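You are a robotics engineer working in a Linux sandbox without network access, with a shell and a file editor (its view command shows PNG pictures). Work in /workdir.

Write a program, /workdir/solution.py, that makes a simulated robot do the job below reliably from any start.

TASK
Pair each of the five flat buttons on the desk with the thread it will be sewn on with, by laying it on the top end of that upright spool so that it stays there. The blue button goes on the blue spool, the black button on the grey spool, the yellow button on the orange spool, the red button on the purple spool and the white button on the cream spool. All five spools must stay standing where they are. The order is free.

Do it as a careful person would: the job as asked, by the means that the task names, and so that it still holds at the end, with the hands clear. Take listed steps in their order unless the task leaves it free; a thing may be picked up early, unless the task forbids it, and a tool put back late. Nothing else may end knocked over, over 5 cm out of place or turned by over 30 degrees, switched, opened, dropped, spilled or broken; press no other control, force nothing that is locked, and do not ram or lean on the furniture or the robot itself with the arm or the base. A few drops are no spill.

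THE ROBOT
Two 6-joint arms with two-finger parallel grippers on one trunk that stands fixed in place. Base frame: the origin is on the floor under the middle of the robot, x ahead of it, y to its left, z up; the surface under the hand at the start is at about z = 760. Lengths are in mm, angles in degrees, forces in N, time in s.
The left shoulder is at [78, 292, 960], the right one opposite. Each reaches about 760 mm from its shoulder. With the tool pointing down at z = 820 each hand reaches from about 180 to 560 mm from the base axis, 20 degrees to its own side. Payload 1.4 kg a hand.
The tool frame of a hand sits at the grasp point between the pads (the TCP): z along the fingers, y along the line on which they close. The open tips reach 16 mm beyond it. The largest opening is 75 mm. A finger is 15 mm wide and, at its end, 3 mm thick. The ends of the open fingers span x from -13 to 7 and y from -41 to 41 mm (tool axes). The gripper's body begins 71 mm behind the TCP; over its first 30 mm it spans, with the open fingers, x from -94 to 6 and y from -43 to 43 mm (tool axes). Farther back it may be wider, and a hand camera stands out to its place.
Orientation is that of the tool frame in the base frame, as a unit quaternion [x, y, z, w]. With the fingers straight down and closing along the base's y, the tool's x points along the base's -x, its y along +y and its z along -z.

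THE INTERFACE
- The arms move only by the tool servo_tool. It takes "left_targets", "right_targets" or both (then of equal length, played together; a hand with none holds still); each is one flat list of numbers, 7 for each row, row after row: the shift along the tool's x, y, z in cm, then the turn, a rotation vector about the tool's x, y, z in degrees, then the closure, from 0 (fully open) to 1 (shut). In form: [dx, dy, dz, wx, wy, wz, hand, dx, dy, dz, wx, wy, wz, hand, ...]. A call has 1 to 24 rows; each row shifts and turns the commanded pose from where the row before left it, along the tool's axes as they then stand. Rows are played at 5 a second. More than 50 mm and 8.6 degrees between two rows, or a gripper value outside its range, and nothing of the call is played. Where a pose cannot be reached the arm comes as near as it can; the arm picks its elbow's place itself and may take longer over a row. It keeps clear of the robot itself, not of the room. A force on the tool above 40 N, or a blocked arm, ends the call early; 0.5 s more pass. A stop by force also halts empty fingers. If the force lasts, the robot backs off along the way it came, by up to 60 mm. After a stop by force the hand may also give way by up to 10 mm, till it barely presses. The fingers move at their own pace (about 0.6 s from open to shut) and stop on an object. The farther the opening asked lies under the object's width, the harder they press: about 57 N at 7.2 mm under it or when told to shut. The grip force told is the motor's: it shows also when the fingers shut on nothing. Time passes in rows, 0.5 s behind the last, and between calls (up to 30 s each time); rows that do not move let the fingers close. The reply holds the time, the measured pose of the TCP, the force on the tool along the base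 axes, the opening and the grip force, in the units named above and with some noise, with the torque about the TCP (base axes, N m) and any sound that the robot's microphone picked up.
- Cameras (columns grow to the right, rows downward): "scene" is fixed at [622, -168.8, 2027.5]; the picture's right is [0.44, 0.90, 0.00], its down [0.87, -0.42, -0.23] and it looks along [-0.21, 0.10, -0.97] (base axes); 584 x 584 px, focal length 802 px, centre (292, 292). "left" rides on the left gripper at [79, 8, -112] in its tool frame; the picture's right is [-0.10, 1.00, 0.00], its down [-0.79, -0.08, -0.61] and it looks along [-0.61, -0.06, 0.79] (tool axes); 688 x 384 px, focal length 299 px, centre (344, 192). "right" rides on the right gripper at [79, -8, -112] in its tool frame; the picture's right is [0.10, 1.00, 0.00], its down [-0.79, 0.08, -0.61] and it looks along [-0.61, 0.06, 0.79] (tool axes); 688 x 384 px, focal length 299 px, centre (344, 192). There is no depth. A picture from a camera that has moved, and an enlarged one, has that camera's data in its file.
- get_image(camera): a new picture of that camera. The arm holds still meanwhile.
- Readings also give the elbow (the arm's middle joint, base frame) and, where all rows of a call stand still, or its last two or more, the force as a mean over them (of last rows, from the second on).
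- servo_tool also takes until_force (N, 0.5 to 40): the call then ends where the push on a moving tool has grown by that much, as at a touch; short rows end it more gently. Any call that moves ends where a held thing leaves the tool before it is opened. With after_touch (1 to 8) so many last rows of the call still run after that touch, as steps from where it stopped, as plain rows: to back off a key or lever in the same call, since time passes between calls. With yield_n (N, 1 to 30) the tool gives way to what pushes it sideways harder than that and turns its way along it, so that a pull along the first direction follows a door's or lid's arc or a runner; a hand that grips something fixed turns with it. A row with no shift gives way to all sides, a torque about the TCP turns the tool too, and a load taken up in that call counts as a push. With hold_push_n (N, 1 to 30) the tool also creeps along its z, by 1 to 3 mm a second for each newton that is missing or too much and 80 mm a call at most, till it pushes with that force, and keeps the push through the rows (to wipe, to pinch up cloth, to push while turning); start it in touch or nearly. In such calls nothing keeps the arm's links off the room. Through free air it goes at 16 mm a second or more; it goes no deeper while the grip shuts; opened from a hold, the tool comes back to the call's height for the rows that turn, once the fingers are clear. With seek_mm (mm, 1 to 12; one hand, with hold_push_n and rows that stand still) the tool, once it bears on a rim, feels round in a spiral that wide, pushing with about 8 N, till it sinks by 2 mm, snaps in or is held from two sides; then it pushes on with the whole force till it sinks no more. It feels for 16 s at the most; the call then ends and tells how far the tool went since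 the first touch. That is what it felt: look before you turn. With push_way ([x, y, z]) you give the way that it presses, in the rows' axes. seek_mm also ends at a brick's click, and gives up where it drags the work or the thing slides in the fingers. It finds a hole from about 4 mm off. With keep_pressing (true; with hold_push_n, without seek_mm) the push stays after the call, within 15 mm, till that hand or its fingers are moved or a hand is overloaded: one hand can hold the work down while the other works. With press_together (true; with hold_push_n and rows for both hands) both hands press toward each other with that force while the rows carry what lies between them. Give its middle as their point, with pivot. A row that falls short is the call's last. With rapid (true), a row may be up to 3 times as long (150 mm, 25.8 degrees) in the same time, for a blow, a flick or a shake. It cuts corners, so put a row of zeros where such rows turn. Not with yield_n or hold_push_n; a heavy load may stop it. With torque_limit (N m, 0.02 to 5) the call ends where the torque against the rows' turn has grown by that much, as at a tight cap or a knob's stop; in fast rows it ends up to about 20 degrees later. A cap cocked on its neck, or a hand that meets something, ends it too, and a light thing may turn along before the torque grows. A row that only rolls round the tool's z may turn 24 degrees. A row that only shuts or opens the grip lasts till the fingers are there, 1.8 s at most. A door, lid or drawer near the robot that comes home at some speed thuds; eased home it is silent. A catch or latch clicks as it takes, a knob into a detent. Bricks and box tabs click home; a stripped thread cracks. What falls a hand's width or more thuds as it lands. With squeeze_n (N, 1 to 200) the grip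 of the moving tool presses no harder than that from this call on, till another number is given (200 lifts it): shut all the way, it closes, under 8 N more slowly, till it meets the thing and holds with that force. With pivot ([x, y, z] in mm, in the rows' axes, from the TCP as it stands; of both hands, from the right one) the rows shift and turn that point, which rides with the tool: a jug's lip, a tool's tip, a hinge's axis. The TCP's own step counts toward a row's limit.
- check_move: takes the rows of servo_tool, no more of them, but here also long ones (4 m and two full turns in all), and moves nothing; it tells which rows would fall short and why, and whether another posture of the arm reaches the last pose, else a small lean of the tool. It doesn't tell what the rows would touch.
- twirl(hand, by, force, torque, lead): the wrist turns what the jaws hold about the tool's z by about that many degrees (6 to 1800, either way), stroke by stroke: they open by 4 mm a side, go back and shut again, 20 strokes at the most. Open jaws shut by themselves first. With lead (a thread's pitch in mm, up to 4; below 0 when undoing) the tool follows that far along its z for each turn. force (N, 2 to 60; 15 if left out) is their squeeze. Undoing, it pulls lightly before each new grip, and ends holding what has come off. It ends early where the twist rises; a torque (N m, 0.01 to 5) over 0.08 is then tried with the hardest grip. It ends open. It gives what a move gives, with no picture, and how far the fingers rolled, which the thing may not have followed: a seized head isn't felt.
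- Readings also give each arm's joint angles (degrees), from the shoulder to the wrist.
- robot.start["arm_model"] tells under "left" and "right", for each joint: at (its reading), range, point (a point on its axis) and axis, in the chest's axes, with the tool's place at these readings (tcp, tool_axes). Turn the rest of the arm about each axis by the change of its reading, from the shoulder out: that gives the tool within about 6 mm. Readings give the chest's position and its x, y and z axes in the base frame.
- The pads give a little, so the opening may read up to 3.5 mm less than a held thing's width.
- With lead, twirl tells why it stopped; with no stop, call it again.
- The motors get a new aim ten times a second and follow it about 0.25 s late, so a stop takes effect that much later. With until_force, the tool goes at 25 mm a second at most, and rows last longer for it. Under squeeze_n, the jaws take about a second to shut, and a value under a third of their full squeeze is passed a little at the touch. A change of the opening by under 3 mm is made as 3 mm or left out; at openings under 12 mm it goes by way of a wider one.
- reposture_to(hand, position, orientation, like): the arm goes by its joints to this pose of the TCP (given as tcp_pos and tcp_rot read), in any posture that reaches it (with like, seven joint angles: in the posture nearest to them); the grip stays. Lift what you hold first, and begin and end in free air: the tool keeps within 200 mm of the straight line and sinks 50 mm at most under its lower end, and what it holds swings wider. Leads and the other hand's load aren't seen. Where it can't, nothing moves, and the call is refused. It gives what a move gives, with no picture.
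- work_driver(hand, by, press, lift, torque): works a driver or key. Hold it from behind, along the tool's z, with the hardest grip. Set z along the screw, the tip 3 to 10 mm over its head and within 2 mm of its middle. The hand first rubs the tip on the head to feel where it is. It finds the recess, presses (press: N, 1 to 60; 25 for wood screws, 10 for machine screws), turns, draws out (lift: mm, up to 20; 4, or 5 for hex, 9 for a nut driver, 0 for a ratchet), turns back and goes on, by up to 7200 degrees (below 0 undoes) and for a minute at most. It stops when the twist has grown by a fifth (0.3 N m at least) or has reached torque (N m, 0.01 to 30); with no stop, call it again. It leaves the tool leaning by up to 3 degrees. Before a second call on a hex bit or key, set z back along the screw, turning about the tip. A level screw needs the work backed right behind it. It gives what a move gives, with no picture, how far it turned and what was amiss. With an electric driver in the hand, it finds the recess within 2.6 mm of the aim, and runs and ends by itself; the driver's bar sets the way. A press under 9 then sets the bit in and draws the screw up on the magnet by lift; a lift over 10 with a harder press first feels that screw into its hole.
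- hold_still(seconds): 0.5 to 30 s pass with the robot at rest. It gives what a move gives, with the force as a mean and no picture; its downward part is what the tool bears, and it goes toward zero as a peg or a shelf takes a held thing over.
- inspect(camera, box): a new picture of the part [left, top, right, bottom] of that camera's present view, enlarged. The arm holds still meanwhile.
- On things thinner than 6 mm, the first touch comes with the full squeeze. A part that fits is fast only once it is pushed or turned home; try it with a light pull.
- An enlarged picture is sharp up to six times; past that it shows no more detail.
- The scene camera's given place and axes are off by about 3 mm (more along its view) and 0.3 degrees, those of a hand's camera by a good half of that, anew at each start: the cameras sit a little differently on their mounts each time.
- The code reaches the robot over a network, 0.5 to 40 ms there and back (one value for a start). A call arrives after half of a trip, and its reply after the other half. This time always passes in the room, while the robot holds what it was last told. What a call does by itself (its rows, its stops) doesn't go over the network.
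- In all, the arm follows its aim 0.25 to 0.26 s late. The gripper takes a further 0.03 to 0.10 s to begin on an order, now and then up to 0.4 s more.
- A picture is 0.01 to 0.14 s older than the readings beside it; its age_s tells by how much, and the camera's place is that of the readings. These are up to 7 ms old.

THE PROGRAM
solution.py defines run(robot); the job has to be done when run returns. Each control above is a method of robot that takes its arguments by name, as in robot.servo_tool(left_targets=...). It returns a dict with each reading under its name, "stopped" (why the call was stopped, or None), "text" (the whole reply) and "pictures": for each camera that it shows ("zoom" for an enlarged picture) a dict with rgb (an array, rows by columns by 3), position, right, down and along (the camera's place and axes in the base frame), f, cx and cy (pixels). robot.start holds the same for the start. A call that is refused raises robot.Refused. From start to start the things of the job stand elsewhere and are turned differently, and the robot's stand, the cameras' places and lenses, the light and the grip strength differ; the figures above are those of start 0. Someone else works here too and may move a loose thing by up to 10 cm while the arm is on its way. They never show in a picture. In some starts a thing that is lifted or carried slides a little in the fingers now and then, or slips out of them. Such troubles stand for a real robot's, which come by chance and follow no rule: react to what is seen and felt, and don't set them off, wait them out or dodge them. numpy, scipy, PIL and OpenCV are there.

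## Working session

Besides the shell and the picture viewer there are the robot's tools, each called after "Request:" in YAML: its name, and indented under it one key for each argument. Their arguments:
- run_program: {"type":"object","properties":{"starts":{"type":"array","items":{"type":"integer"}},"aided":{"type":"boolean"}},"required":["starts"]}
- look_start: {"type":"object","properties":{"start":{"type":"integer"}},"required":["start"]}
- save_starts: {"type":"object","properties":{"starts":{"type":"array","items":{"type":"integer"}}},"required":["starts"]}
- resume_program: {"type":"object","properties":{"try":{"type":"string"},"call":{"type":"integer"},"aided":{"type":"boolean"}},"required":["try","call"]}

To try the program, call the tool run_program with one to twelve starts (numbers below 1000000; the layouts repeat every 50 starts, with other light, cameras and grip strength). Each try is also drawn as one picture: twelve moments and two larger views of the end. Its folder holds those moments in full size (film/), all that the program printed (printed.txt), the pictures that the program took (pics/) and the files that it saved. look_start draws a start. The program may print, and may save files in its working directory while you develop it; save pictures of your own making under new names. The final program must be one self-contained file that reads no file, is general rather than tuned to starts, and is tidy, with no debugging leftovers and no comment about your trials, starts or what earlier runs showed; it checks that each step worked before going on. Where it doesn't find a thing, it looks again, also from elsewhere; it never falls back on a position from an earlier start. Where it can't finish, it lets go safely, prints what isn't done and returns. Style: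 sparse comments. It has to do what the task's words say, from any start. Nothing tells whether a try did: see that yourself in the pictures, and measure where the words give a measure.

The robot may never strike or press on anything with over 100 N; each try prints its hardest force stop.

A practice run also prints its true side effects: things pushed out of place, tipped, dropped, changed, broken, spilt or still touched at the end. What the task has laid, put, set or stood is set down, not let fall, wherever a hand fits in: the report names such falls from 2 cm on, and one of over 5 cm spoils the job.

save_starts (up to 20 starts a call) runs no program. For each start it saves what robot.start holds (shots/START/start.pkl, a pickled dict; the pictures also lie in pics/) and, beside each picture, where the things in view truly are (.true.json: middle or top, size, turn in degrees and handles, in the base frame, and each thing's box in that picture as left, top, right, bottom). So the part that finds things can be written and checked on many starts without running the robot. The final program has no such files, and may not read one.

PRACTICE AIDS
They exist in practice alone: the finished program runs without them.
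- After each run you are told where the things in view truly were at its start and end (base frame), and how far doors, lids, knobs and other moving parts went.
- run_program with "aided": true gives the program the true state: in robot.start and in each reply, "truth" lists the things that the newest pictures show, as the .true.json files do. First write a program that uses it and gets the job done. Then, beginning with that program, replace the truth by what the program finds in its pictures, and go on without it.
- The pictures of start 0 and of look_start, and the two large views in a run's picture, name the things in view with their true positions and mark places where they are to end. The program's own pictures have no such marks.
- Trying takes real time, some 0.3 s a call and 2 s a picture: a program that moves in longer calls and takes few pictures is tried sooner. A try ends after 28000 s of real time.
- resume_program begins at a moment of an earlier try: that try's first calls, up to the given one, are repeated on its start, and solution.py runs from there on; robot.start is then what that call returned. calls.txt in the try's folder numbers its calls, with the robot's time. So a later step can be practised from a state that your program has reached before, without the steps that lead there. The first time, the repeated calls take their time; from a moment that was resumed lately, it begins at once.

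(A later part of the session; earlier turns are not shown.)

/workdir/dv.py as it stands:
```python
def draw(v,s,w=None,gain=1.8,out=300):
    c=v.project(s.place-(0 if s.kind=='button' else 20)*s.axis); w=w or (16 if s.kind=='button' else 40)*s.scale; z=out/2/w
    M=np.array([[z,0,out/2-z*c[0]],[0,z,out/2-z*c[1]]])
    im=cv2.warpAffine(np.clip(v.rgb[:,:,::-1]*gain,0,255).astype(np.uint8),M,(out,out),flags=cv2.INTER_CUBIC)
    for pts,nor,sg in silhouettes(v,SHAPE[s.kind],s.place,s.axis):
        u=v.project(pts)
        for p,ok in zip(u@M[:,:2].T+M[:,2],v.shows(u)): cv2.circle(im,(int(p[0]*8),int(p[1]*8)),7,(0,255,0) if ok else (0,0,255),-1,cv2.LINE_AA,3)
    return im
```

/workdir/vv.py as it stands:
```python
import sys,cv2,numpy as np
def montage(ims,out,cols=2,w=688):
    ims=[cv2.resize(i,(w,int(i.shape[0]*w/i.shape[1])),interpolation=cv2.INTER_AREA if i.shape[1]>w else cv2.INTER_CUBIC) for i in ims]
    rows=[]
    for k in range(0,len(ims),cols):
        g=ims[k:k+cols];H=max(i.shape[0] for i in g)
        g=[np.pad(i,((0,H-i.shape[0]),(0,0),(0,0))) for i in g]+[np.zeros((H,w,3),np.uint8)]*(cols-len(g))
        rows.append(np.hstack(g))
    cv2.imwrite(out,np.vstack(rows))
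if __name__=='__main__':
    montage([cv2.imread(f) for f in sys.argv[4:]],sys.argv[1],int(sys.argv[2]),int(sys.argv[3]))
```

Request:
run_program:
  starts: [177,179,156,166,154,151,170,173,162,172,197,163]

```text
start 177: the program ran to its end; ended at 334 s after 361 calls; force stops 0; side effects: none; picture: runs/029_start177/film.png
truly, at the start (base frame, mm): button middle [359.0, -327.0, 762.0], turned -126.0 degrees; thread spool middle [515.0, -251.0, 789.0], turned -124.0 degrees; button middle [393.0, -193.0, 762.0], turned 77.0 degrees; thread spool middle [461.0, -166.0, 789.0], turned 144.0 degrees; button middle [432.0, -139.0, 762.0], turned -1.0 degrees; thread spool middle [514.0, -68.0, 789.0], turned 165.0 degrees; button middle [343.0, 85.0, 762.0], turned 74.0 degrees; thread spool middle [449.0, 21.0, 789.0], turned -166.0 degrees; button middle [413.0, 226.0, 762.0], turned -135.0 degrees; thread spool middle [515.0, 190.0, 789.0], turned 105.0 degrees; sewing thread middle [635.0, -318.0, 760.0]
truly, at the end (base frame, mm): button middle [517.0, -251.0, 820.0], turned -124.0 degrees; thread spool middle [515.0, -251.0, 789.0], turned -124.0 degrees; button middle [460.0, -166.0, 820.0], turned 78.0 degrees; thread spool middle [461.0, -166.0, 789.0], turned 144.0 degrees; button middle [518.0, -69.0, 820.0], turned -1.0 degrees; thread spool middle [514.0, -68.0, 789.0], turned 165.0 degrees; button middle [449.0, 21.0, 820.0], turned 75.0 degrees; thread spool middle [449.0, 21.0, 789.0], turned -166.0 degrees; button middle [516.0, 189.0, 820.0], turned -136.0 degrees; thread spool middle [515.0, 190.0, 789.0], turned 105.0 degrees; wrist strap middle [626.0, -480.0, 762.0]
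the blue button lies on the blue spool
the black button lies on the grey spool
the yellow button lies on the orange spool
the red button lies on the purple spool
the white button lies on the cream spool

start 179: the program ran to its end; ended at 303 s after 324 calls; force stops 0; side effects: none; picture: runs/029_start179/film.png
truly, at the start (base frame, mm): button middle [369.0, -292.0, 762.0], turned -159.0 degrees; thread spool middle [477.0, -310.0, 789.0], turned 133.0 degrees; button middle [383.0, -206.0, 762.0], turned -72.0 degrees; thread spool middle [498.0, -185.0, 789.0], turned -32.0 degrees; button middle [352.0, -104.0, 762.0], turned -138.0 degrees; thread spool middle [545.0, -105.0, 789.0], turned 149.0 degrees; button middle [334.0, 64.0, 762.0], turned -150.0 degrees; thread spool middle [498.0, 126.0, 789.0], turned -53.0 degrees; button middle [439.0, 212.0, 762.0], turned 35.0 degrees; thread spool middle [470.0, 213.0, 789.0], turned -16.0 degrees; sewing thread middle [635.0, -318.0, 760.0]; wrist strap middle [626.0, -480.0, 762.0]
truly, at the end (base frame, mm): button middle [477.0, -310.0, 820.0], turned -159.0 degrees; thread spool middle [477.0, -310.0, 789.0], turned 133.0 degrees; button middle [497.0, -185.0, 820.0], turned -72.0 degrees; thread spool middle [498.0, -185.0, 789.0], turned -32.0 degrees; button middle [544.0, -106.0, 820.0], turned -145.0 degrees; thread spool middle [545.0, -105.0, 789.0], turned 149.0 degrees; button middle [497.0, 127.0, 820.0], turned -139.0 degrees; thread spool middle [498.0, 126.0, 789.0], turned -53.0 degrees; button middle [469.0, 214.0, 820.0], turned 27.0 degrees; thread spool middle [470.0, 213.0, 789.0], turned -16.0 degrees; wrist strap middle [626.0, -480.0, 762.0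]
the blue button lies on the blue spool
the black button lies on the grey spool
the yellow button lies on the orange spool
the red button lies on the purple spool
the white button lies on the cream spool

start 156: the program ran to its end; ended at 307 s after 375 calls; force stops 0; side effects: none; picture: runs/029_start156/film.png
truly, at the start (base frame, mm): button middle [350.0, -347.0, 762.0], turned -83.0 degrees; thread spool middle [465.0, -276.0, 789.0], turned 3.0 degrees; button middle [449.0, -202.0, 762.0], turned -173.0 degrees; thread spool middle [498.0, -232.0, 789.0], turned -91.0 degrees; button middle [446.0, -141.0, 762.0], turned -157.0 degrees; thread spool middle [545.0, -180.0, 789.0], turned -74.0 degrees; button middle [450.0, 100.0, 762.0], turned -88.0 degrees; thread spool middle [481.0, 76.0, 789.0], turned 76.0 degrees; button middle [432.0, 175.0, 762.0], turned 150.0 degrees; thread spool middle [488.0, 181.0, 789.0], turned 98.0 degrees; sewing thread middle [635.0, -318.0, 760.0]; wrist strap middle [626.0, -480.0, 762.0]
truly, at the end (base frame, mm): button middle [465.0, -276.0, 820.0], turned -75.0 degrees; thread spool middle [465.0, -276.0, 789.0], turned 3.0 degrees; button middle [496.0, -233.0, 820.0], turned -159.0 degrees; thread spool middle [498.0, -232.0, 789.0], turned -91.0 degrees; button middle [544.0, -180.0, 820.0], turned -162.0 degrees; thread spool middle [545.0, -180.0, 789.0], turned -74.0 degrees; button middle [479.0, 77.0, 820.0], turned -80.0 degrees; thread spool middle [481.0, 76.0, 789.0], turned 76.0 degrees; button middle [487.0, 182.0, 820.0], turned 136.0 degrees; thread spool middle [488.0, 181.0, 789.0], turned 98.0 degrees; wrist strap middle [626.0, -480.0, 762.0]
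the blue button lies on the blue spool
the black button lies on the grey spool
the yellow button lies on the orange spool
the red button lies on the purple spool
the white button lies on the cream spool

start 166: the program ran to its end; ended at 349 s after 380 calls; force stops 0; side effects: none; picture: runs/029_start166/film.png
truly, at the start (base frame, mm): button middle [471.0, -196.0, 762.0], turned -125.0 degrees; thread spool middle [550.0, -217.0, 789.0], turned -1.0 degrees; button middle [397.0, -89.0, 762.0], turned -148.0 degrees; thread spool middle [530.0, -87.0, 789.0], turned -123.0 degrees; button middle [450.0, -50.0, 762.0], turned -90.0 degrees; thread spool middle [584.0, 50.0, 789.0], turned -132.0 degrees; button middle [455.0, 165.0, 762.0], turned 40.0 degrees; thread spool middle [517.0, 176.0, 789.0], turned 71.0 degrees; button middle [494.0, 254.0, 762.0], turned 67.0 degrees; thread spool middle [520.0, 284.0, 789.0], turned 99.0 degrees; sewing thread middle [685.0, -268.0, 760.0]; wrist strap middle [676.0, -430.0, 762.0]
truly, at the end (base frame, mm): button middle [550.0, -218.0, 820.0], turned -133.0 degrees; thread spool middle [550.0, -217.0, 789.0], turned -1.0 degrees; button middle [529.0, -88.0, 820.0], turned -153.0 degrees; thread spool middle [530.0, -87.0, 789.0], turned -123.0 degrees; button middle [584.0, 50.0, 820.0], turned -80.0 degrees; thread spool middle [584.0, 50.0, 789.0], turned -132.0 degrees; button middle [516.0, 177.0, 820.0], turned 42.0 degrees; thread spool middle [517.0, 176.0, 789.0], turned 71.0 degrees; button middle [519.0, 283.0, 820.0], turned 38.0 degrees; thread spool middle [520.0, 284.0, 789.0], turned 99.0 degrees
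blue button: the blue button is not where it was
the blue button lies on the blue spool
the black button lies on the grey spool
the yellow button lies on the orange spool
the red button lies on the purple spool
the white button lies on the cream spool

start 154: the program ran to its end; ended at 295 s after 356 calls; force stops 0; side effects: none; picture: runs/029_start154/film.png
truly, at the start (base frame, mm): button middle [444.0, -210.0, 762.0], turned 53.0 degrees; thread spool middle [479.0, -231.0, 789.0], turned 152.0 degrees; button middle [410.0, -140.0, 762.0], turned -18.0 degrees; thread spool middle [468.0, -107.0, 789.0], turned -29.0 degrees; button middle [415.0, -67.0, 762.0], turned -154.0 degrees; thread spool middle [499.0, -37.0, 789.0], turned -173.0 degrees; button middle [402.0, 118.0, 762.0], turned -76.0 degrees; thread spool middle [475.0, 148.0, 789.0], turned -128.0 degrees; button middle [433.0, 271.0, 762.0], turned 98.0 degrees; thread spool middle [466.0, 226.0, 789.0], turned -22.0 degrees; wrist strap middle [626.0, -430.0, 762.0]; charging cable plug middle [675.0, -448.0, 763.0], turned -54.0 degrees; power bank middle [711.0, -515.0, 772.0], turned -101.0 degrees; sewing thread middle [635.0, -268.0, 760.0]
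truly, at the end (base frame, mm): button middle [478.0, -231.0, 820.0], turned 90.0 degrees; thread spool middle [479.0, -231.0, 789.0], turned 152.0 degrees; button middle [467.0, -108.0, 820.0], turned -25.0 degrees; thread spool middle [468.0, -107.0, 789.0], turned -29.0 degrees; button middle [499.0, -37.0, 820.0], turned -171.0 degrees; thread spool middle [499.0, -37.0, 789.0], turned -173.0 degrees; button middle [474.0, 149.0, 820.0], turned -56.0 degrees; thread spool middle [475.0, 148.0, 789.0], turned -128.0 degrees; button middle [467.0, 227.0, 820.0], turned 118.0 degrees; thread spool middle [466.0, 226.0, 789.0], turned -22.0 degrees
the blue button lies on the blue spool
the black button lies on the grey spool
the yellow button lies on the orange spool
the red button lies on the purple spool
the white button lies on the cream spool

start 151: the program ran to its end; ended at 321 s after 342 calls; force stops 0; side effects: none; picture: runs/029_start151/film.png
truly, at the start (base frame, mm): button middle [517.0, -255.0, 762.0], turned 149.0 degrees; thread spool middle [557.0, -251.0, 789.0], turned -154.0 degrees; button middle [368.0, -188.0, 762.0], turned -144.0 degrees; thread spool middle [540.0, -162.0, 789.0], turned 139.0 degrees; button middle [463.0, -99.0, 762.0], turned -77.0 degrees; thread spool middle [584.0, -59.0, 789.0], turned -128.0 degrees; button middle [355.0, 83.0, 762.0], turned 163.0 degrees; thread spool middle [535.0, 97.0, 789.0], turned 34.0 degrees; button middle [429.0, 266.0, 762.0], turned 146.0 degrees; thread spool middle [553.0, 192.0, 789.0], turned 88.0 degrees
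truly, at the end (base frame, mm): button middle [557.0, -251.0, 820.0], turned 149.0 degrees; thread spool middle [557.0, -251.0, 789.0], turned -154.0 degrees; button middle [539.0, -163.0, 820.0], turned -146.0 degrees; thread spool middle [540.0, -162.0, 789.0], turned 139.0 degrees; button middle [584.0, -60.0, 820.0], turned -70.0 degrees; thread spool middle [584.0, -59.0, 789.0], turned -128.0 degrees; button middle [535.0, 98.0, 820.0], turned 170.0 degrees; thread spool middle [535.0, 97.0, 789.0], turned 34.0 degrees; button middle [553.0, 191.0, 820.0], turned 142.0 degrees; thread spool middle [553.0, 192.0, 789.0], turned 88.0 degrees
the blue button lies on the blue spool
the black button lies on the grey spool
the yellow button lies on the orange spool
the red button lies on the purple spool
the white button lies on the cream spool

start 170: the program ran to its end; ended at 307 s after 328 calls; force stops 0; side effects: none; picture: runs/029_start170/film.png
truly, at the start (base frame, mm): button middle [431.0, -235.0, 762.0], turned 21.0 degrees; thread spool middle [494.0, -222.0, 789.0], turned -114.0 degrees; button middle [432.0, -115.0, 762.0], turned -58.0 degrees; thread spool middle [467.0, -159.0, 789.0], turned -146.0 degrees; button middle [310.0, -94.0, 762.0], turned 143.0 degrees; thread spool middle [490.0, 14.0, 789.0], turned -14.0 degrees; button middle [397.0, 159.0, 762.0], turned -169.0 degrees; thread spool middle [485.0, 95.0, 789.0], turned -80.0 degrees; button middle [306.0, 269.0, 762.0], turned 94.0 degrees; thread spool middle [457.0, 291.0, 789.0], turned -10.0 degrees; sewing thread middle [635.0, -268.0, 760.0]; wrist strap middle [626.0, -430.0, 762.0]; pair of shorts middle [717.0, -46.0, 766.0], its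 own corners [[639.0, 87.0, 761.0], [625.0, 91.0, 761.0], [655.0, -271.0, 762.0], [605.0, -148.0, 762.0]], 56% lying open
truly, at the end (base frame, mm): button middle [494.0, -222.0, 820.0], turned 13.0 degrees; thread spool middle [494.0, -222.0, 789.0], turned -114.0 degrees; button middle [467.0, -159.0, 820.0], turned -111.0 degrees; thread spool middle [467.0, -159.0, 789.0], turned -146.0 degrees; button middle [490.0, 14.0, 820.0], turned 160.0 degrees; thread spool middle [490.0, 14.0, 789.0], turned -14.0 degrees; button middle [485.0, 95.0, 820.0], turned -170.0 degrees; thread spool middle [485.0, 95.0, 789.0], turned -80.0 degrees; button middle [456.0, 290.0, 820.0], turned 98.0 degrees; thread spool middle [457.0, 291.0, 789.0], turned -10.0 degrees; wrist strap middle [626.0, -430.0, 762.0]
the cream spool is not where it was; coming in again
the blue button lies on the blue spool
the black button lies on the grey spool
the yellow button lies on the orange spool
the red button lies on the purple spool
the white button lies on the cream spool

start 173: the program ran to its end; ended at 331 s after 345 calls; force stops 0; side effects: none; picture: runs/029_start173/film.png
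truly, at the start (base frame, mm): button middle [481.0, -218.0, 762.0], turned 46.0 degrees; thread spool middle [543.0, -199.0, 789.0], turned 29.0 degrees; button middle [405.0, -133.0, 762.0], turned -83.0 degrees; thread spool middle [510.0, -75.0, 789.0], turned -134.0 degrees; button middle [428.0, -48.0, 762.0], turned 102.0 degrees; thread spool middle [583.0, 19.0, 789.0], turned 121.0 degrees; button middle [421.0, 178.0, 762.0], turned 60.0 degrees; thread spool middle [553.0, 137.0, 789.0], turned 66.0 degrees; button middle [450.0, 312.0, 762.0], turned 25.0 degrees; thread spool middle [504.0, 313.0, 789.0], turned -59.0 degrees; sewing thread middle [685.0, -268.0, 760.0]; pair of shorts middle [767.0, -46.0, 766.0], its own corners [[689.0, 87.0, 761.0], [675.0, 91.0, 761.0], [705.0, -271.0, 762.0], [655.0, -148.0, 762.0]], 56% lying open
truly, at the end (base frame, mm): button middle [542.0, -198.0, 820.0], turned 38.0 degrees; thread spool middle [543.0, -199.0, 789.0], turned 29.0 degrees; button middle [510.0, -76.0, 820.0], turned -74.0 degrees; thread spool middle [510.0, -75.0, 789.0], turned -134.0 degrees; button middle [584.0, 19.0, 820.0], turned 111.0 degrees; thread spool middle [583.0, 19.0, 789.0], turned 121.0 degrees; button middle [553.0, 137.0, 820.0], turned 61.0 degrees; thread spool middle [553.0, 137.0, 789.0], turned 66.0 degrees; button middle [504.0, 313.0, 820.0], turned 26.0 degrees; thread spool middle [504.0, 313.0, 789.0], turned -59.0 degrees
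black button: the black button has moved
the blue button lies on the blue spool
the black button lies on the grey spool
the yellow button lies on the orange spool
the red button lies on the purple spool
the white button lies on the cream spool

start 162: the program ran to its end; ended at 354 s after 373 calls; force stops 0; side effects: button tipped; button was dropped, not set down; picture: runs/029_start162/film.png
truly, at the start (base frame, mm): button middle [337.0, -227.0, 762.0], turned 28.0 degrees; thread spool middle [420.0, -240.0, 789.0], turned -110.0 degrees; button middle [376.0, -136.0, 762.0], turned -35.0 degrees; thread spool middle [432.0, -167.0, 789.0], turned 33.0 degrees; button middle [397.0, -67.0, 762.0], turned 7.0 degrees; thread spool middle [483.0, 25.0, 789.0], turned 135.0 degrees; button middle [299.0, 138.0, 762.0], turned -86.0 degrees; thread spool middle [433.0, 115.0, 789.0], turned 128.0 degrees; button middle [294.0, 287.0, 762.0], turned -108.0 degrees; thread spool middle [443.0, 199.0, 789.0], turned -119.0 degrees; sewing thread middle [585.0, -268.0, 760.0]; pair of shorts middle [667.0, -46.0, 766.0], its own corners [[589.0, 87.0, 761.0], [575.0, 91.0, 761.0], [605.0, -271.0, 762.0], [555.0, -148.0, 762.0]], 56% lying open
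truly, at the end (base frame, mm): button middle [420.0, -240.0, 820.0], turned 25.0 degrees; thread spool middle [420.0, -240.0, 789.0], turned -110.0 degrees; button middle [432.0, -167.0, 820.0], turned 62.0 degrees; thread spool middle [432.0, -167.0, 789.0], turned 33.0 degrees; button middle [483.0, 25.0, 820.0], turned 16.0 degrees; thread spool middle [483.0, 25.0, 789.0], turned 135.0 degrees; button middle [433.0, 115.0, 820.0], turned -80.0 degrees; thread spool middle [433.0, 115.0, 789.0], turned 128.0 degrees; button middle [443.0, 199.0, 820.0], turned -115.0 degrees; thread spool middle [443.0, 199.0, 789.0], turned -119.0 degrees; wrist strap middle [576.0, -430.0, 762.0]; charging cable plug middle [625.0, -448.0, 763.0], turned -54.0 degrees
black button: the right arm did not get there: stopped in row 9 (right hand): the held thing left the tool; the commanded pose is now the measured one
the blue button lies on the blue spool
the black button lies on the grey spool
the yellow button lies on the orange spool
the red button lies on the purple spool
the white button lies on the cream spool

start 172: the program ran to its end; ended at 304 s after 340 calls; force stops 0; side effects: none; picture: runs/029_start172/film.png
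truly, at the start (base frame, mm): button middle [275.0, -224.0, 762.0], turned -36.0 degrees; thread spool middle [386.0, -241.0, 789.0], turned 136.0 degrees; button middle [330.0, -127.0, 762.0], turned 155.0 degrees; thread spool middle [404.0, -162.0, 789.0], turned -134.0 degrees; button middle [297.0, -47.0, 762.0], turned 8.0 degrees; thread spool middle [468.0, -3.0, 789.0], turned 137.0 degrees; button middle [326.0, 149.0, 762.0], turned -100.0 degrees; thread spool middle [451.0, 191.0, 789.0], turned -120.0 degrees; button middle [308.0, 249.0, 762.0], turned -21.0 degrees; thread spool middle [415.0, 286.0, 789.0], turned -172.0 degrees; sewing thread middle [585.0, -268.0, 760.0]; pair of shorts middle [667.0, -46.0, 766.0], its own corners [[589.0, 87.0, 761.0], [575.0, 91.0, 761.0], [605.0, -271.0, 762.0], [555.0, -148.0, 762.0]], 56% lying open
truly, at the end (base frame, mm): button middle [386.0, -241.0, 820.0], turned -42.0 degrees; thread spool middle [386.0, -241.0, 789.0], turned 136.0 degrees; button middle [403.0, -163.0, 820.0], turned 140.0 degrees; thread spool middle [404.0, -162.0, 789.0], turned -134.0 degrees; button middle [468.0, -3.0, 820.0], turned -7.0 degrees; thread spool middle [468.0, -3.0, 789.0], turned 137.0 degrees; button middle [451.0, 191.0, 820.0], turned -89.0 degrees; thread spool middle [451.0, 191.0, 789.0], turned -120.0 degrees; button middle [414.0, 286.0, 820.0], turned -15.0 degrees; thread spool middle [415.0, 286.0, 789.0], turned -172.0 degrees; wrist strap middle [576.0, -430.0, 762.0]; charging cable plug middle [625.0, -448.0, 763.0], turned -54.0 degrees
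the blue button lies on the blue spool
the black button lies on the grey spool
the yellow button lies on the orange spool
the red button lies on the purple spool
the white button lies on the cream spool

start 197: the program ran to its end; ended at 335 s after 362 calls; force stops 0; side effects: none; picture: runs/029_start197/film.png
truly, at the start (base frame, mm): button middle [386.0, -273.0, 762.0], turned 103.0 degrees; thread spool middle [493.0, -260.0, 789.0], turned 130.0 degrees; button middle [384.0, -126.0, 762.0], turned 178.0 degrees; thread spool middle [494.0, -121.0, 789.0], turned -106.0 degrees; button middle [460.0, -91.0, 762.0], turned -94.0 degrees; thread spool middle [541.0, 4.0, 789.0], turned -54.0 degrees; button middle [393.0, 83.0, 762.0], turned 95.0 degrees; thread spool middle [504.0, 94.0, 789.0], turned -29.0 degrees; button middle [472.0, 263.0, 762.0], turned -155.0 degrees; thread spool middle [513.0, 149.0, 789.0], turned 82.0 degrees; sewing thread middle [635.0, -318.0, 760.0]
truly, at the end (base frame, mm): button middle [493.0, -260.0, 820.0], turned 104.0 degrees; thread spool middle [493.0, -260.0, 789.0], turned 130.0 degrees; button middle [492.0, -122.0, 820.0], turned 174.0 degrees; thread spool middle [494.0, -121.0, 789.0], turned -106.0 degrees; button middle [541.0, 4.0, 820.0], turned -70.0 degrees; thread spool middle [541.0, 4.0, 789.0], turned -54.0 degrees; button middle [504.0, 94.0, 820.0], turned 100.0 degrees; thread spool middle [504.0, 94.0, 789.0], turned -29.0 degrees; button middle [513.0, 149.0, 820.0], turned -164.0 degrees; thread spool middle [513.0, 149.0, 789.0], turned 82.0 degrees; wrist strap middle [626.0, -480.0, 762.0]
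the blue button lies on the blue spool
the black button lies on the grey spool
the yellow button lies on the orange spool
the red button lies on the purple spool
the white button lies on the cream spool

start 163: the program ran to its end; ended at 298 s after 331 calls; force stops 0; side effects: none; picture: runs/029_start163/film.png
truly, at the start (base frame, mm): button middle [402.0, -295.0, 762.0], turned 61.0 degrees; thread spool middle [494.0, -273.0, 789.0], turned 156.0 degrees; button middle [355.0, -235.0, 762.0], turned 124.0 degrees; thread spool middle [448.0, -183.0, 789.0], turned -111.0 degrees; button middle [420.0, -148.0, 762.0], turned 0.0 degrees; thread spool middle [513.0, -109.0, 789.0], turned -172.0 degrees; button middle [394.0, 39.0, 762.0], turned 176.0 degrees; thread spool middle [515.0, 71.0, 789.0], turned 156.0 degrees; button middle [348.0, 156.0, 762.0], turned 4.0 degrees; thread spool middle [451.0, 179.0, 789.0], turned -141.0 degrees; sewing thread middle [635.0, -368.0, 760.0]
truly, at the end (base frame, mm): button middle [493.0, -273.0, 820.0], turned 63.0 degrees; thread spool middle [494.0, -273.0, 789.0], turned 156.0 degrees; button middle [448.0, -183.0, 820.0], turned 128.0 degrees; thread spool middle [448.0, -183.0, 789.0], turned -111.0 degrees; button middle [513.0, -111.0, 820.0], turned 39.0 degrees; thread spool middle [513.0, -109.0, 789.0], turned -172.0 degrees; button middle [515.0, 72.0, 820.0], turned -174.0 degrees; thread spool middle [515.0, 71.0, 789.0], turned 156.0 degrees; button middle [451.0, 180.0, 820.0], turned 11.0 degrees; thread spool middle [451.0, 179.0, 789.0], turned -141.0 degrees
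the blue button lies on the blue spool
the black button lies on the grey spool
the yellow button lies on the orange spool
the red button lies on the purple spool
the white button lies on the cream spool
```

View /workdir/runs/029_start162/film.png

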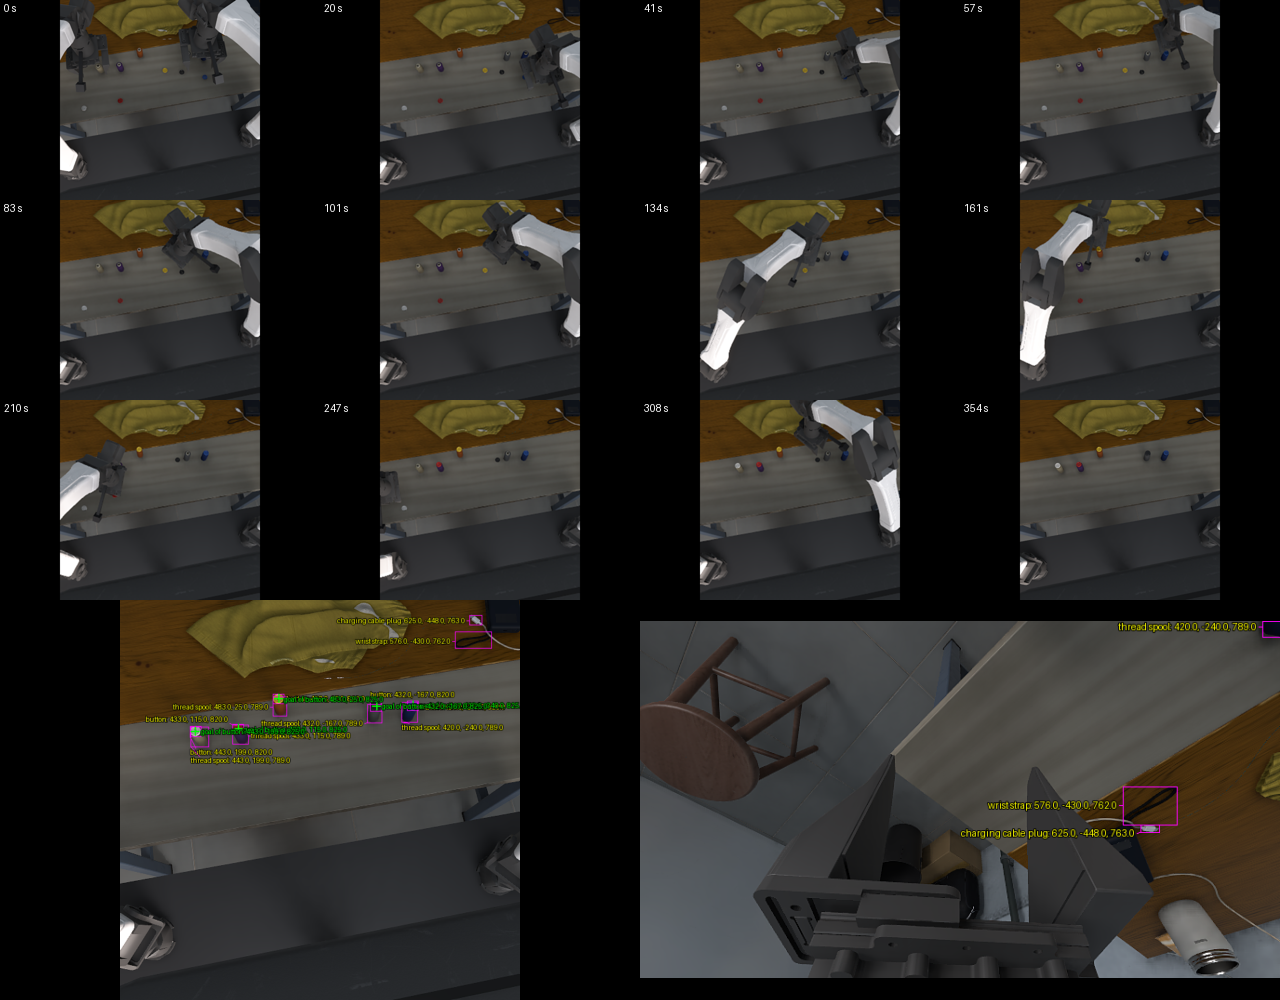

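```bash
cd /workdir/runs/029_start162 && ls; cat printed.txt; grep -n -i "left the tool" calls.txt | cut -c1-300; head -3 calls.txt | cut -c1-300; ls pics | wc -l
```

```text
calls.txt
film
film.png
pics
printed.txt
solution.py
black button: the right arm did not get there: stopped in row 9 (right hand): the held thing left the tool; the commanded pose is now the measured one
the blue button lies on the blue spool
the black button lies on the grey spool
the yellow button lies on the orange spool
the red button lies on the purple spool
the white button lies on the cream spool
1 3.8 s servo_tool
2 7.5 s servo_tool
3 7.5 s inspect
344
```

```bash
cd /workdir/runs/029_start162 && awk '$2>72 && $2<122' calls.txt | tr '\n' ';'; echo; ls pics | grep png | tr '\n' ' ' | cut -c1-2500
```

```text
67 72.1 s inspect;68 72.9 s inspect;69 73.2 s check_move;70 73.3 s check_move;71 73.3 s check_move;72 73.4 s check_move;73 73.4 s check_move;74 73.5 s check_move;75 77.4 s servo_tool;76 77.5 s get_image;77 78.7 s check_move;78 78.8 s check_move;79 78.8 s check_move;80 78.9 s check_move;81 78.9 s check_move;82 79.0 s check_move;83 79.0 s check_move;84 79.1 s check_move;85 79.1 s check_move;86 79.2 s check_move;87 81.5 s servo_tool;88 83.3 s servo_tool;89 83.3 s get_image;90 86.2 s servo_tool;91 86.2 s inspect;92 86.3 s inspect;93 88.5 s servo_tool;94 88.5 s inspect;95 90.3 s servo_tool;96 90.3 s inspect;97 91.7 s servo_tool;98 92.8 s servo_tool;99 94.2 s servo_tool;100 95.3 s servo_tool;101 96.5 s servo_tool;102 96.5 s inspect;103 98.1 s servo_tool;104 98.1 s inspect;105 101.2 s servo_tool;106 101.2 s inspect;107 101.4 s check_move;108 104.4 s servo_tool;109 105.6 s servo_tool;110 107.7 s servo_tool;111 111.5 s servo_tool;112 112.2 s reposture_to;113 112.2 s inspect;114 113.3 s inspect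;115 114.2 s inspect;116 114.8 s inspect;117 116.1 s inspect;118 117.1 s inspect;119 117.6 s inspect;120 118.9 s inspect;121 119.6 s inspect;122 120.0 s check_move;123 120.1 s check_move;124 120.1 s check_move;125 120.2 s check_move;
000_left.png 000_right.png 000_scene.png 004_zoom.png 005_zoom.png 006_zoom.png 007_zoom.png 008_zoom.png 009_zoom.png 011_zoom.png 012_zoom.png 013_zoom.png 018_zoom.png 019_right.png 025_right.png 027_zoom.png 028_zoom.png 031_zoom.png 033_zoom.png 035_zoom.png 042_zoom.png 045_zoom.png 047_zoom.png 051_right.png 052_zoom.png 054_zoom.png 055_zoom.png 057_zoom.png 062_zoom.png 063_zoom.png 067_zoom.png 071_zoom.png 072_zoom.png 073_zoom.png 074_zoom.png 075_zoom.png 076_zoom.png 078_zoom.png 079_zoom.png 080_zoom.png 089_right.png 103_right.png 105_zoom.png 106_zoom.png 109_zoom.png 111_zoom.png 118_zoom.png 120_zoom.png 123_zoom.png 131_zoom.png 132_zoom.png 133_zoom.png 135_zoom.png 136_zoom.png 137_zoom.png 138_zoom.png 139_zoom.png 140_zoom.png 147_zoom.png 148_left.png 156_left.png 159_zoom.png 160_zoom.png 162_zoom.png 164_zoom.png 166_zoom.png 168_zoom.png 175_zoom.png 177_zoom.png 180_zoom.png 183_left.png 184_zoom.png 185_zoom.png 187_zoom.png 188_zoom.png 190_zoom.png 193_zoom.png 196_zoom.png 197_zoom.png 200_zoom.png 204_zoom.png 205_zoom.png 206_zoom.png 207_zoom.png 208_zoom.png 209_zoom.png 210_zoom.png 211_zoom.png 212_zoom.png 217_left.png 222_left.png 224_zoom.png 226_zoom.png 227_zoom.png 230_zoom.png 232_zoom.png 238_zoom.png 240_zoom.png 243_zoom.png 246_left.png 247_zoom.png 249_zoom.png 251_zoom.png 253_zoom.png 254_zoom.png 256_zoom.png 261_zoom.png 262_zoom.png 265_zoom.png 269_zoom.png 270_zoom.png 271_zoom.png 272_zoom.png 273_zoom.png 274_zoom.png 275_zoom.png 276_zoom.png 277_zoom.png 281_left.png 287_left.png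 289_zoom.png 290_zoom.png 292_zoom.png 294_zoom.png 301_zoom.png 303_zoom.png 305_zoom.png 308_left.png 309_zoom.png 311_zoom.png 312_zoom.png 315_zoom.png 318_zoom.png 319_zoom.png 322_zoom.png 325_zoom.png 326_zoom.png 327_zoom.png 328_zoom.png 329_zoom.png 331_zoom.png 332_zoom.png 333_zoom.png 334_zoom.png 336_right.png 348_right.png 362_right.png 364_zoom.png 365_zoom.png 367_zoom.png 369_zoom.png 371_zoom.png 377_zoom.png 379_zoom.png 382_zoom.png 385_right.png 386_zoom.png 388_zoom.png 389_zoom.png 391_zoom.png 394_zoom.png 395_zoom.png 398_zoom.png 402_zoom.png 403_zoom.png 404_zoom.png 405_zoom.png 406_zoom.png 407_zoom.png 408_zoom.png 409_zoom.png 410_zoom.png 
```

```bash
cd /workdir/runs/029_start162/pics && python - <<'E'
import cv2,numpy as np
names=['111','118','120','123','045','047','379','382','386']
ims=[]
for n in names:
    im=cv2.imread(f'{n}_zoom.png'); im=cv2.resize(im,(458,256)); im=np.clip(im*1.6,0,255).astype(np.uint8)
    cv2.putText(im,n,(5,20),0,0.7,(0,255,255),2); ims.append(im)
cv2.imwrite('/workdir/m162.png',np.vstack([np.hstack(ims[i:i+3]) for i in (0,3,6)]))
E
```

```text
(no output)
```

View /workdir/m162.png

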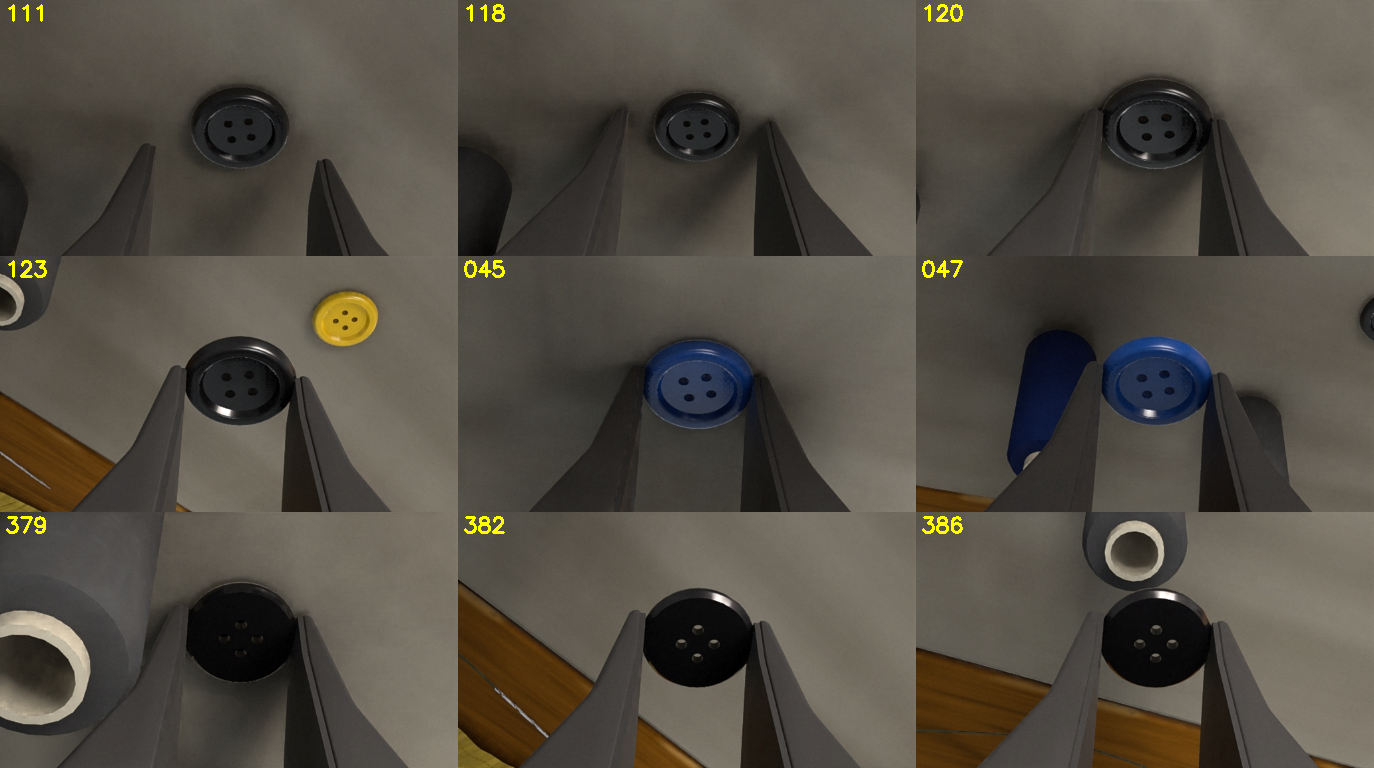

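```bash
cd /workdir && grep -l "left the tool\|do not hold" runs/*/printed.txt; grep -h "left the tool\|do not hold" runs/*/printed.txt | cut -c1-200; ls runs | wc -l; ls; ls runs/029_start162/film; cat lg.py; cat dbg.py inj.py
```

```text
runs/010_start1/printed.txt
runs/019_start59/printed.txt
runs/019_start60/printed.txt
runs/019_start62/printed.txt
runs/019_start72/printed.txt
runs/020_start52/printed.txt
runs/020_start54/printed.txt
runs/020_start59/printed.txt
runs/020_start66/printed.txt
runs/020_start70/printed.txt
runs/020_start73/printed.txt
runs/029_start162/printed.txt
yellow button: the right arm was stopped: stopped in row 5 (right hand): the held thing left the tool; the commanded pose is now the measured one
blue button: the fingers do not hold the button by its rim
blue button: the fingers do not hold the button by its rim
black button: the right arm did not get there: stopped in row 5 (right hand): the held thing left the tool; the commanded pose is now the measured one
blue button: the fingers do not hold the button by its rim
blue button: the fingers do not hold the button by its rim
blue button: the fingers do not hold the button by its rim
blue button: the fingers do not hold the button by its rim
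blue button: the fingers do not hold the button by its rim
blue button: the fingers do not hold the button by its rim
blue button: the fingers do not hold the button by its rim
blue button: the fingers do not hold the button by its rim
black button: the right arm did not get there: stopped in row 9 (right hand): the held thing left the tool; the commanded pose is now the measured one
158
an.py
an2.py
cal.pkl
cal.py
dbg.py
ds.py
dv.py
e1.py
e2.py
e3.py
e4.py
e5.py
ed.py
ends.png
ends.py
f0.pkl
f1.pkl
fit0.py
inj.py
inj2.py
inj3.py
kin.py
ld.py
lg.py
m162.png
mk.py
mk.sh
mont.py
pics
places.pkl
rel.pkl
rows.pkl
runs
scenecol.pkl
sg.pkl
shots
show.py
solution.py
sp_base.npy
spoolviews.pkl
src
src_010
src_012
src_021
src_024
src_027
start0
t1.py
t10.py
t11.py
t12.py
t13.py
t14.py
t15.py
t16.py
t17.py
t18.py
t19.py
t2.py
t20.py
t21.py
t22.py
t23.py
t24.py
t25.py
t26.py
t27.py
t3.py
t30.py
t31.py
t32.py
t33.py
t34.py
t35.py
t36.py
t37.py
t38.py
t39.py
t4.py
t5.py
t6.py
t7.py
t8.py
t9.py
v
v47a.png
v47b.png
v47c.png
v47d.png
vv.py
x1.py
xlib.py
z.pkl
00_0s.png
01_20s.png
02_41s.png
03_57s.png
04_83s.png
05_101s.png
06_134s.png
07_161s.png
08_210s.png
09_247s.png
10_308s.png
11_354s.png
import pickle,time,glob,sys
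exec(''.join(open(f).read() for f in sorted(glob.glob('src/*.py'))))
from vv import montage
np.set_printoptions(suppress=True,precision=2,linewidth=200)
def load(d): return {e['n']:e for e in pickle.load(open(f'runs/{d}/log.pkl','rb'))}
def view_of(e):
    v=View(dict(rgb=cv2.imdecode(e['jpg'],1),position=e['eye'],right=e['axes'][0],down=e['axes'][1],along=e['axes'][2],f=e['f'],cx=e['centre'][0]+.5,cy=e['centre'][1]+.5))
    v.hidden=cv2.imdecode(e['hidden'],0); return v
def overlay(e,gain=1.5):
    v=view_of(e); im=np.clip(v.rgb[:,:,::-1]*gain,0,255).astype(np.uint8).copy()
    for k,p in e['places'].items():
        u=v.project(p)
        if v.shows(u,-20) or 1: cv2.drawMarker(im,tuple(int(x) for x in np.clip(u,-1e4,1e4)),(0,255,0),0,6); cv2.putText(im,k[1][:3],tuple(int(x) for x in np.clip(u+5,-1e4,1e4)),0,0.35,(0,255,0))
    cv2.drawContours(im,cv2.findContours(v.hidden,cv2.RETR_LIST,cv2.CHAIN_APPROX_NONE)[0],-1,(0,0,255),1)
    cv2.putText(im,str(e['n']),(3,14),0,0.5,(255,255,255)); return im
if __name__=='__main__':
    L=load(sys.argv[1]); ns=[int(x) for x in sys.argv[2:]] or [n for n in L if not L[n]['args']][:8]
    montage([overlay(L[n]) for n in ns],'v/a.png',2,688)
exec(open('dv.py').read())
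def ss(s): return f"{s.kind} {s.place.round(1)} lean{turn_between(s.axis,UP)[:2].round(1)} sup{(s.support*100).astype(int)} vis{(s.visible*100).astype(int)} m{s.merit:.2f}"+('' if s.colour is None else f" col{np.round(s.colour*100).astype(int)}")


# ---- debug wrapper
import time,pickle,traceback
np.set_printoptions(suppress=True,precision=1,linewidth=200)
LOG=[];T0=time.time();STATE={'truth':None,'n':0,'t':0}
def _draw(v,s,gain=1.5,out=260):
    c=v.project(s.place-(0 if s.kind=='button' else 25)*s.axis); w=(22 if s.kind=='button' else 42)*s.scale; z=out/2/w
    M=np.array([[z,0,out/2-z*c[0]],[0,z,out/2-z*c[1]]])
    im=cv2.warpAffine(np.clip(v.rgb[:,:,::-1]*gain,0,255).astype(np.uint8),M,(out,out),flags=cv2.INTER_AREA)
    for pts,nor,sg in silhouettes(v,SHAPE[s.kind],s.place,s.axis):
        u=v.project(pts)
        for p,ok in zip(u@M[:,:2].T+M[:,2],v.shows(u)): cv2.circle(im,(int(p[0]*8),int(p[1]*8)),6,(0,255,0) if ok else (0,0,255),-1,cv2.LINE_AA,3)
    cv2.putText(im,str(STATE['n']),(3,14),0,0.5,(255,255,255))
    return im
def _s(s): return f"{s.kind} {s.place} lean{turn_between(s.axis,UP)[:2]} sup{(s.support*100).astype(int)} vis{(s.visible*100).astype(int)} m{s.merit:.2f}"+('' if s.colour is None else f" col{np.round(s.colour*100).astype(int)}")
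def _wrap(cls,name,after=None,before=None):
    f=getattr(cls,name)
    def g(*a,**k):
        if before: before(*a,**k)
        r=f(*a,**k)
        if after: after(r,*a,**k)
        return r
    setattr(cls,name,g)
IMS=[]
def _look(v,arm,*a,**k):
    STATE['view']=v;STATE['n']+=1
    LOG.append(dict(n=STATE['n'],jpg=cv2.imencode('.png',v.rgb.astype(np.uint8))[1],eye=v.eye,axes=v.axes,f=v.f,centre=v.centre,hidden=cv2.imencode('.png',v.hidden)[1],tcp=arm.to_map(np.zeros(3)),rot=arm.rotation,opening=arm.opening,held=arm.held,side=arm.side,places=dict(STATE['job'].desk.places),args=a,truth=STATE['truth']))
_wrap(Arm,'look',_look)
def _reg0(d,arm,seen,sure): STATE['old']=(arm.shift.copy(),arm.rotation.copy(),dict(d.places))
def _reg(r,d,arm,seen,sure):
    o=STATE['old']
    for k,s in seen.items():
        print(f"   #{STATE['n']} {'ok ' if k in r else 'OUT'} {k[1]} {_s(s)} mv{(d.places[k]-o[2].get(k,d.places[k]))[:2] if k in d.places else ''}")
        if sure: IMS.append(_draw(STATE['view'],s))
    print(f"   #{STATE['n']} dshift{arm.shift-o[0]} dtw{turn_of(arm.rotation@o[1].T)} shift{arm.shift} sd{np.sqrt(np.diag(arm.doubt))}")
_wrap(Desk,'register',_reg,_reg0)
STEPS=[]
def _step(r,arm,point,place,rotation,**k):
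    STEPS.append((arm.side,arm.trace,k,arm.to_map(point)-place,STATE['t']))
    print(f"  step to {place} miss{arm.to_map(point)-place} rot{turn_of(arm.rotation@rotation.T)} F{STATE['reply'][arm.side+'_force']}")
_wrap(Arm,'step',_step)
_wrap(Arm,'travel',lambda r,arm,point,place,rotation,**k:print(f"  travel {arm.side} to {place} miss{arm.to_map(point)-place} t={STATE['t']}"))
_wrap(Arm,'set_gap',lambda r,arm,gap,**k:print(f"  gap {gap} -> {arm.opening} force {STATE['reply'][arm.side+'_finger_force']}",_tr()))
_wrap(Job,'plan',lambda r,j,name,arms:print('PLAN',name,r[0].side,r[1],round(r[2]),'real',round(time.time()-T0)))
def _hold(r,j,arm,**k):
    s=j.last
    print(f"   #{STATE['n']} HELD {arm.held[0]} axis{arm.held[1]*57.3} fit{arm.to_tool(s.place)} {(s.axis@arm.rotation*57.3)[:2]} open {arm.opening} sup{s.support[0]:.2f} m{s.merit:.2f}"); IMS.append(_draw(STATE['view'],s))
_m=measure
def measure(*a,**k):
    STATE['s']=_m(*a,**k); return STATE['s']
def _la(r,j,arm,key,*a):
    if not r: print(f"   #{STATE['n']} LOOKFAIL {key} {_s(j.last)}"); IMS.append(255-_draw(STATE['view'],j.last))
_wrap(Job,'look_at',_la)
_wrap(Job,'check_hold',_hold)
_wrap(Arm,'calibrate',lambda r,arm:print(f"  #{STATE['n']} CALIB {arm.side} {arm.calibrated} {arm.mount_shift}"))
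def _home(r,j,arm,key,point,rotation,height,*a,**k): print(f"  HOME {key[1]} h={height} {r} miss{arm.to_map(point)-j.desk.places[key]-height*UP}")
_wrap(Job,'home_in',_home)
def _fix(r,j,arm,key): print(f"   target in tool {arm.to_tool(j.desk.places[key])} tip z {arm.to_map(TIP)[2]-DESK:.1f}")
_wrap(Job,'fix_on',_fix)
def _tr():
    return ''
def _ident(r,d,seen,doubt):
    for s in seen:
        k=[k for k in r if r[k] is s]
        if not k or doubt<10: print('    seen',k[0][1] if k else '-----',_s(s))
_wrap(Desk,'identify',_ident)
_wrap(Desk,'survey',lambda r,d:print('SURVEY lost',d.lost,'paired',[n for n in PAIRS if d.paired(n)],'real',round(time.time()-T0)))
_wrap(Job,'__init__',before=lambda j,r:STATE.update(job=j))
class Spy:
    def __init__(s,r): s.r=r
    def __getattr__(s,n):
        f=getattr(s.r,n)
        if n in('start','Refused'): return f
        def g(*a,**k):
            x=f(*a,**k)
            if 'truth' in x: STATE['truth']=x['truth']
            if 't' in x: STATE['reply']=x;STATE['t']=x['t']
            if n!='check_move' and 'out of reach' in x.get('text',''): print('!!!! short',STATE['t'],[l for l in x['text'].split('\n') if 'out of reach' in l][0][55:])
            if x.get('stopped') or 'sound' in x.get('text','').lower() or 'hear' in x.get('text','').lower(): print('!!!!',n,STATE['t'],x.get('stopped'),[l for l in x['text'].split('\n') if 'sound' in l.lower() or 'hear' in l.lower()])
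            return x
        return g
_run=run
_print=print;_OUT=[]
def print(*a):
    t=' '.join(map(str,a)); _OUT.append(t)
    if not t.startswith((' ','PLAN','SURVEY','the ')) or 'NOT' in t or ';' in t: _print(t[:300])
def run(robot):
    try: _run(Spy(robot))
    except Exception: print(traceback.format_exc()[-290:]); _OUT.append(traceback.format_exc())
    pickle.dump(LOG,open('log.pkl','wb')); pickle.dump(STEPS,open('steps.pkl','wb'))
    for p in range(0,len(IMS),30):
        ims=IMS[p:p+30]; ims+=[np.zeros_like(ims[0])]*(-len(ims)%6)
        cv2.imwrite(f'fits{p//30}.jpg',np.vstack([np.hstack(ims[i:i+6]) for i in range(0,len(ims),6)]))
    print(('.'*99+'\n')*0+'end real',round(time.time()-T0),'t',STATE['t'])
    open('log.txt','w').write('\n'.join(_OUT))


# ---- fault injection
INJ={}
_lower=Job.lower_onto
def lower_onto(self,arm,key):
    name=arm.grip[0][1]; n=INJ[name]=INJ.get(name,0)+1
    rg=np.random.default_rng(int(abs(self.desk.places[key][0])*100))
    if name=='blue' and n==1:
        tip=arm.to_map(TIP); f=rg.uniform(0.2,0.8)
        arm.travel(TIP,at_height(tip+f*(self.desk.places[key]-tip),TRAVEL_HEIGHT),arm.rotation)
        arm.set_gap(30); arm.gap=0; print('INJ drop at',arm.to_map(TIP))
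    if name=='black' and n<=5:
        if n==1: _lower(self,arm,key)
        raise Setback('INJ refuse')
    if name=='yellow' and n==1:
        a=rg.uniform(1.5,4.8); self.desk.places[key]=self.desk.places[key]+rg.uniform(30,100)*np.array([np.cos(a),np.sin(a),0]); print('INJ spool map moved to',self.desk.places[key])
    _lower(self,arm,key)
Job.lower_onto=lower_onto
_survey=Desk.survey
def survey(self):
    _survey(self)
    k=('button','red')
    if not INJ.get('red'):
        self.places.pop(k,None); self.lost.add(k)
Desk.survey=survey
_plan=Job.plan
def plan(self,name,arms):
    r=_plan(self,name,arms)
    if name=='white' and not INJ.get('short'):
        INJ['short']=1; arm=r[0]
        arm.travel(TIP,np.array([270,arm.outward*420,870]),attitude(0,30))
        arm.travel(TIP,np.array([270,arm.outward*420,780]),attitude(0,30))
    if name in('white','red'):
        for tilt in((0,6) if name=='white' else (6,)):
            c,h=self.best_heading(r[0],('button',name),at_height(self.desk.places['button',name],DESK),tilt)
            if c<30 and self.best_heading(r[0],('spool',PAIRS[name]),self.desk.places['spool',PAIRS[name]],tilt)[0]<12:
                print('PLAN',name,r[0].side,tilt,round(h)); return r[0],tilt,h
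    return r
Job.plan=plan
```

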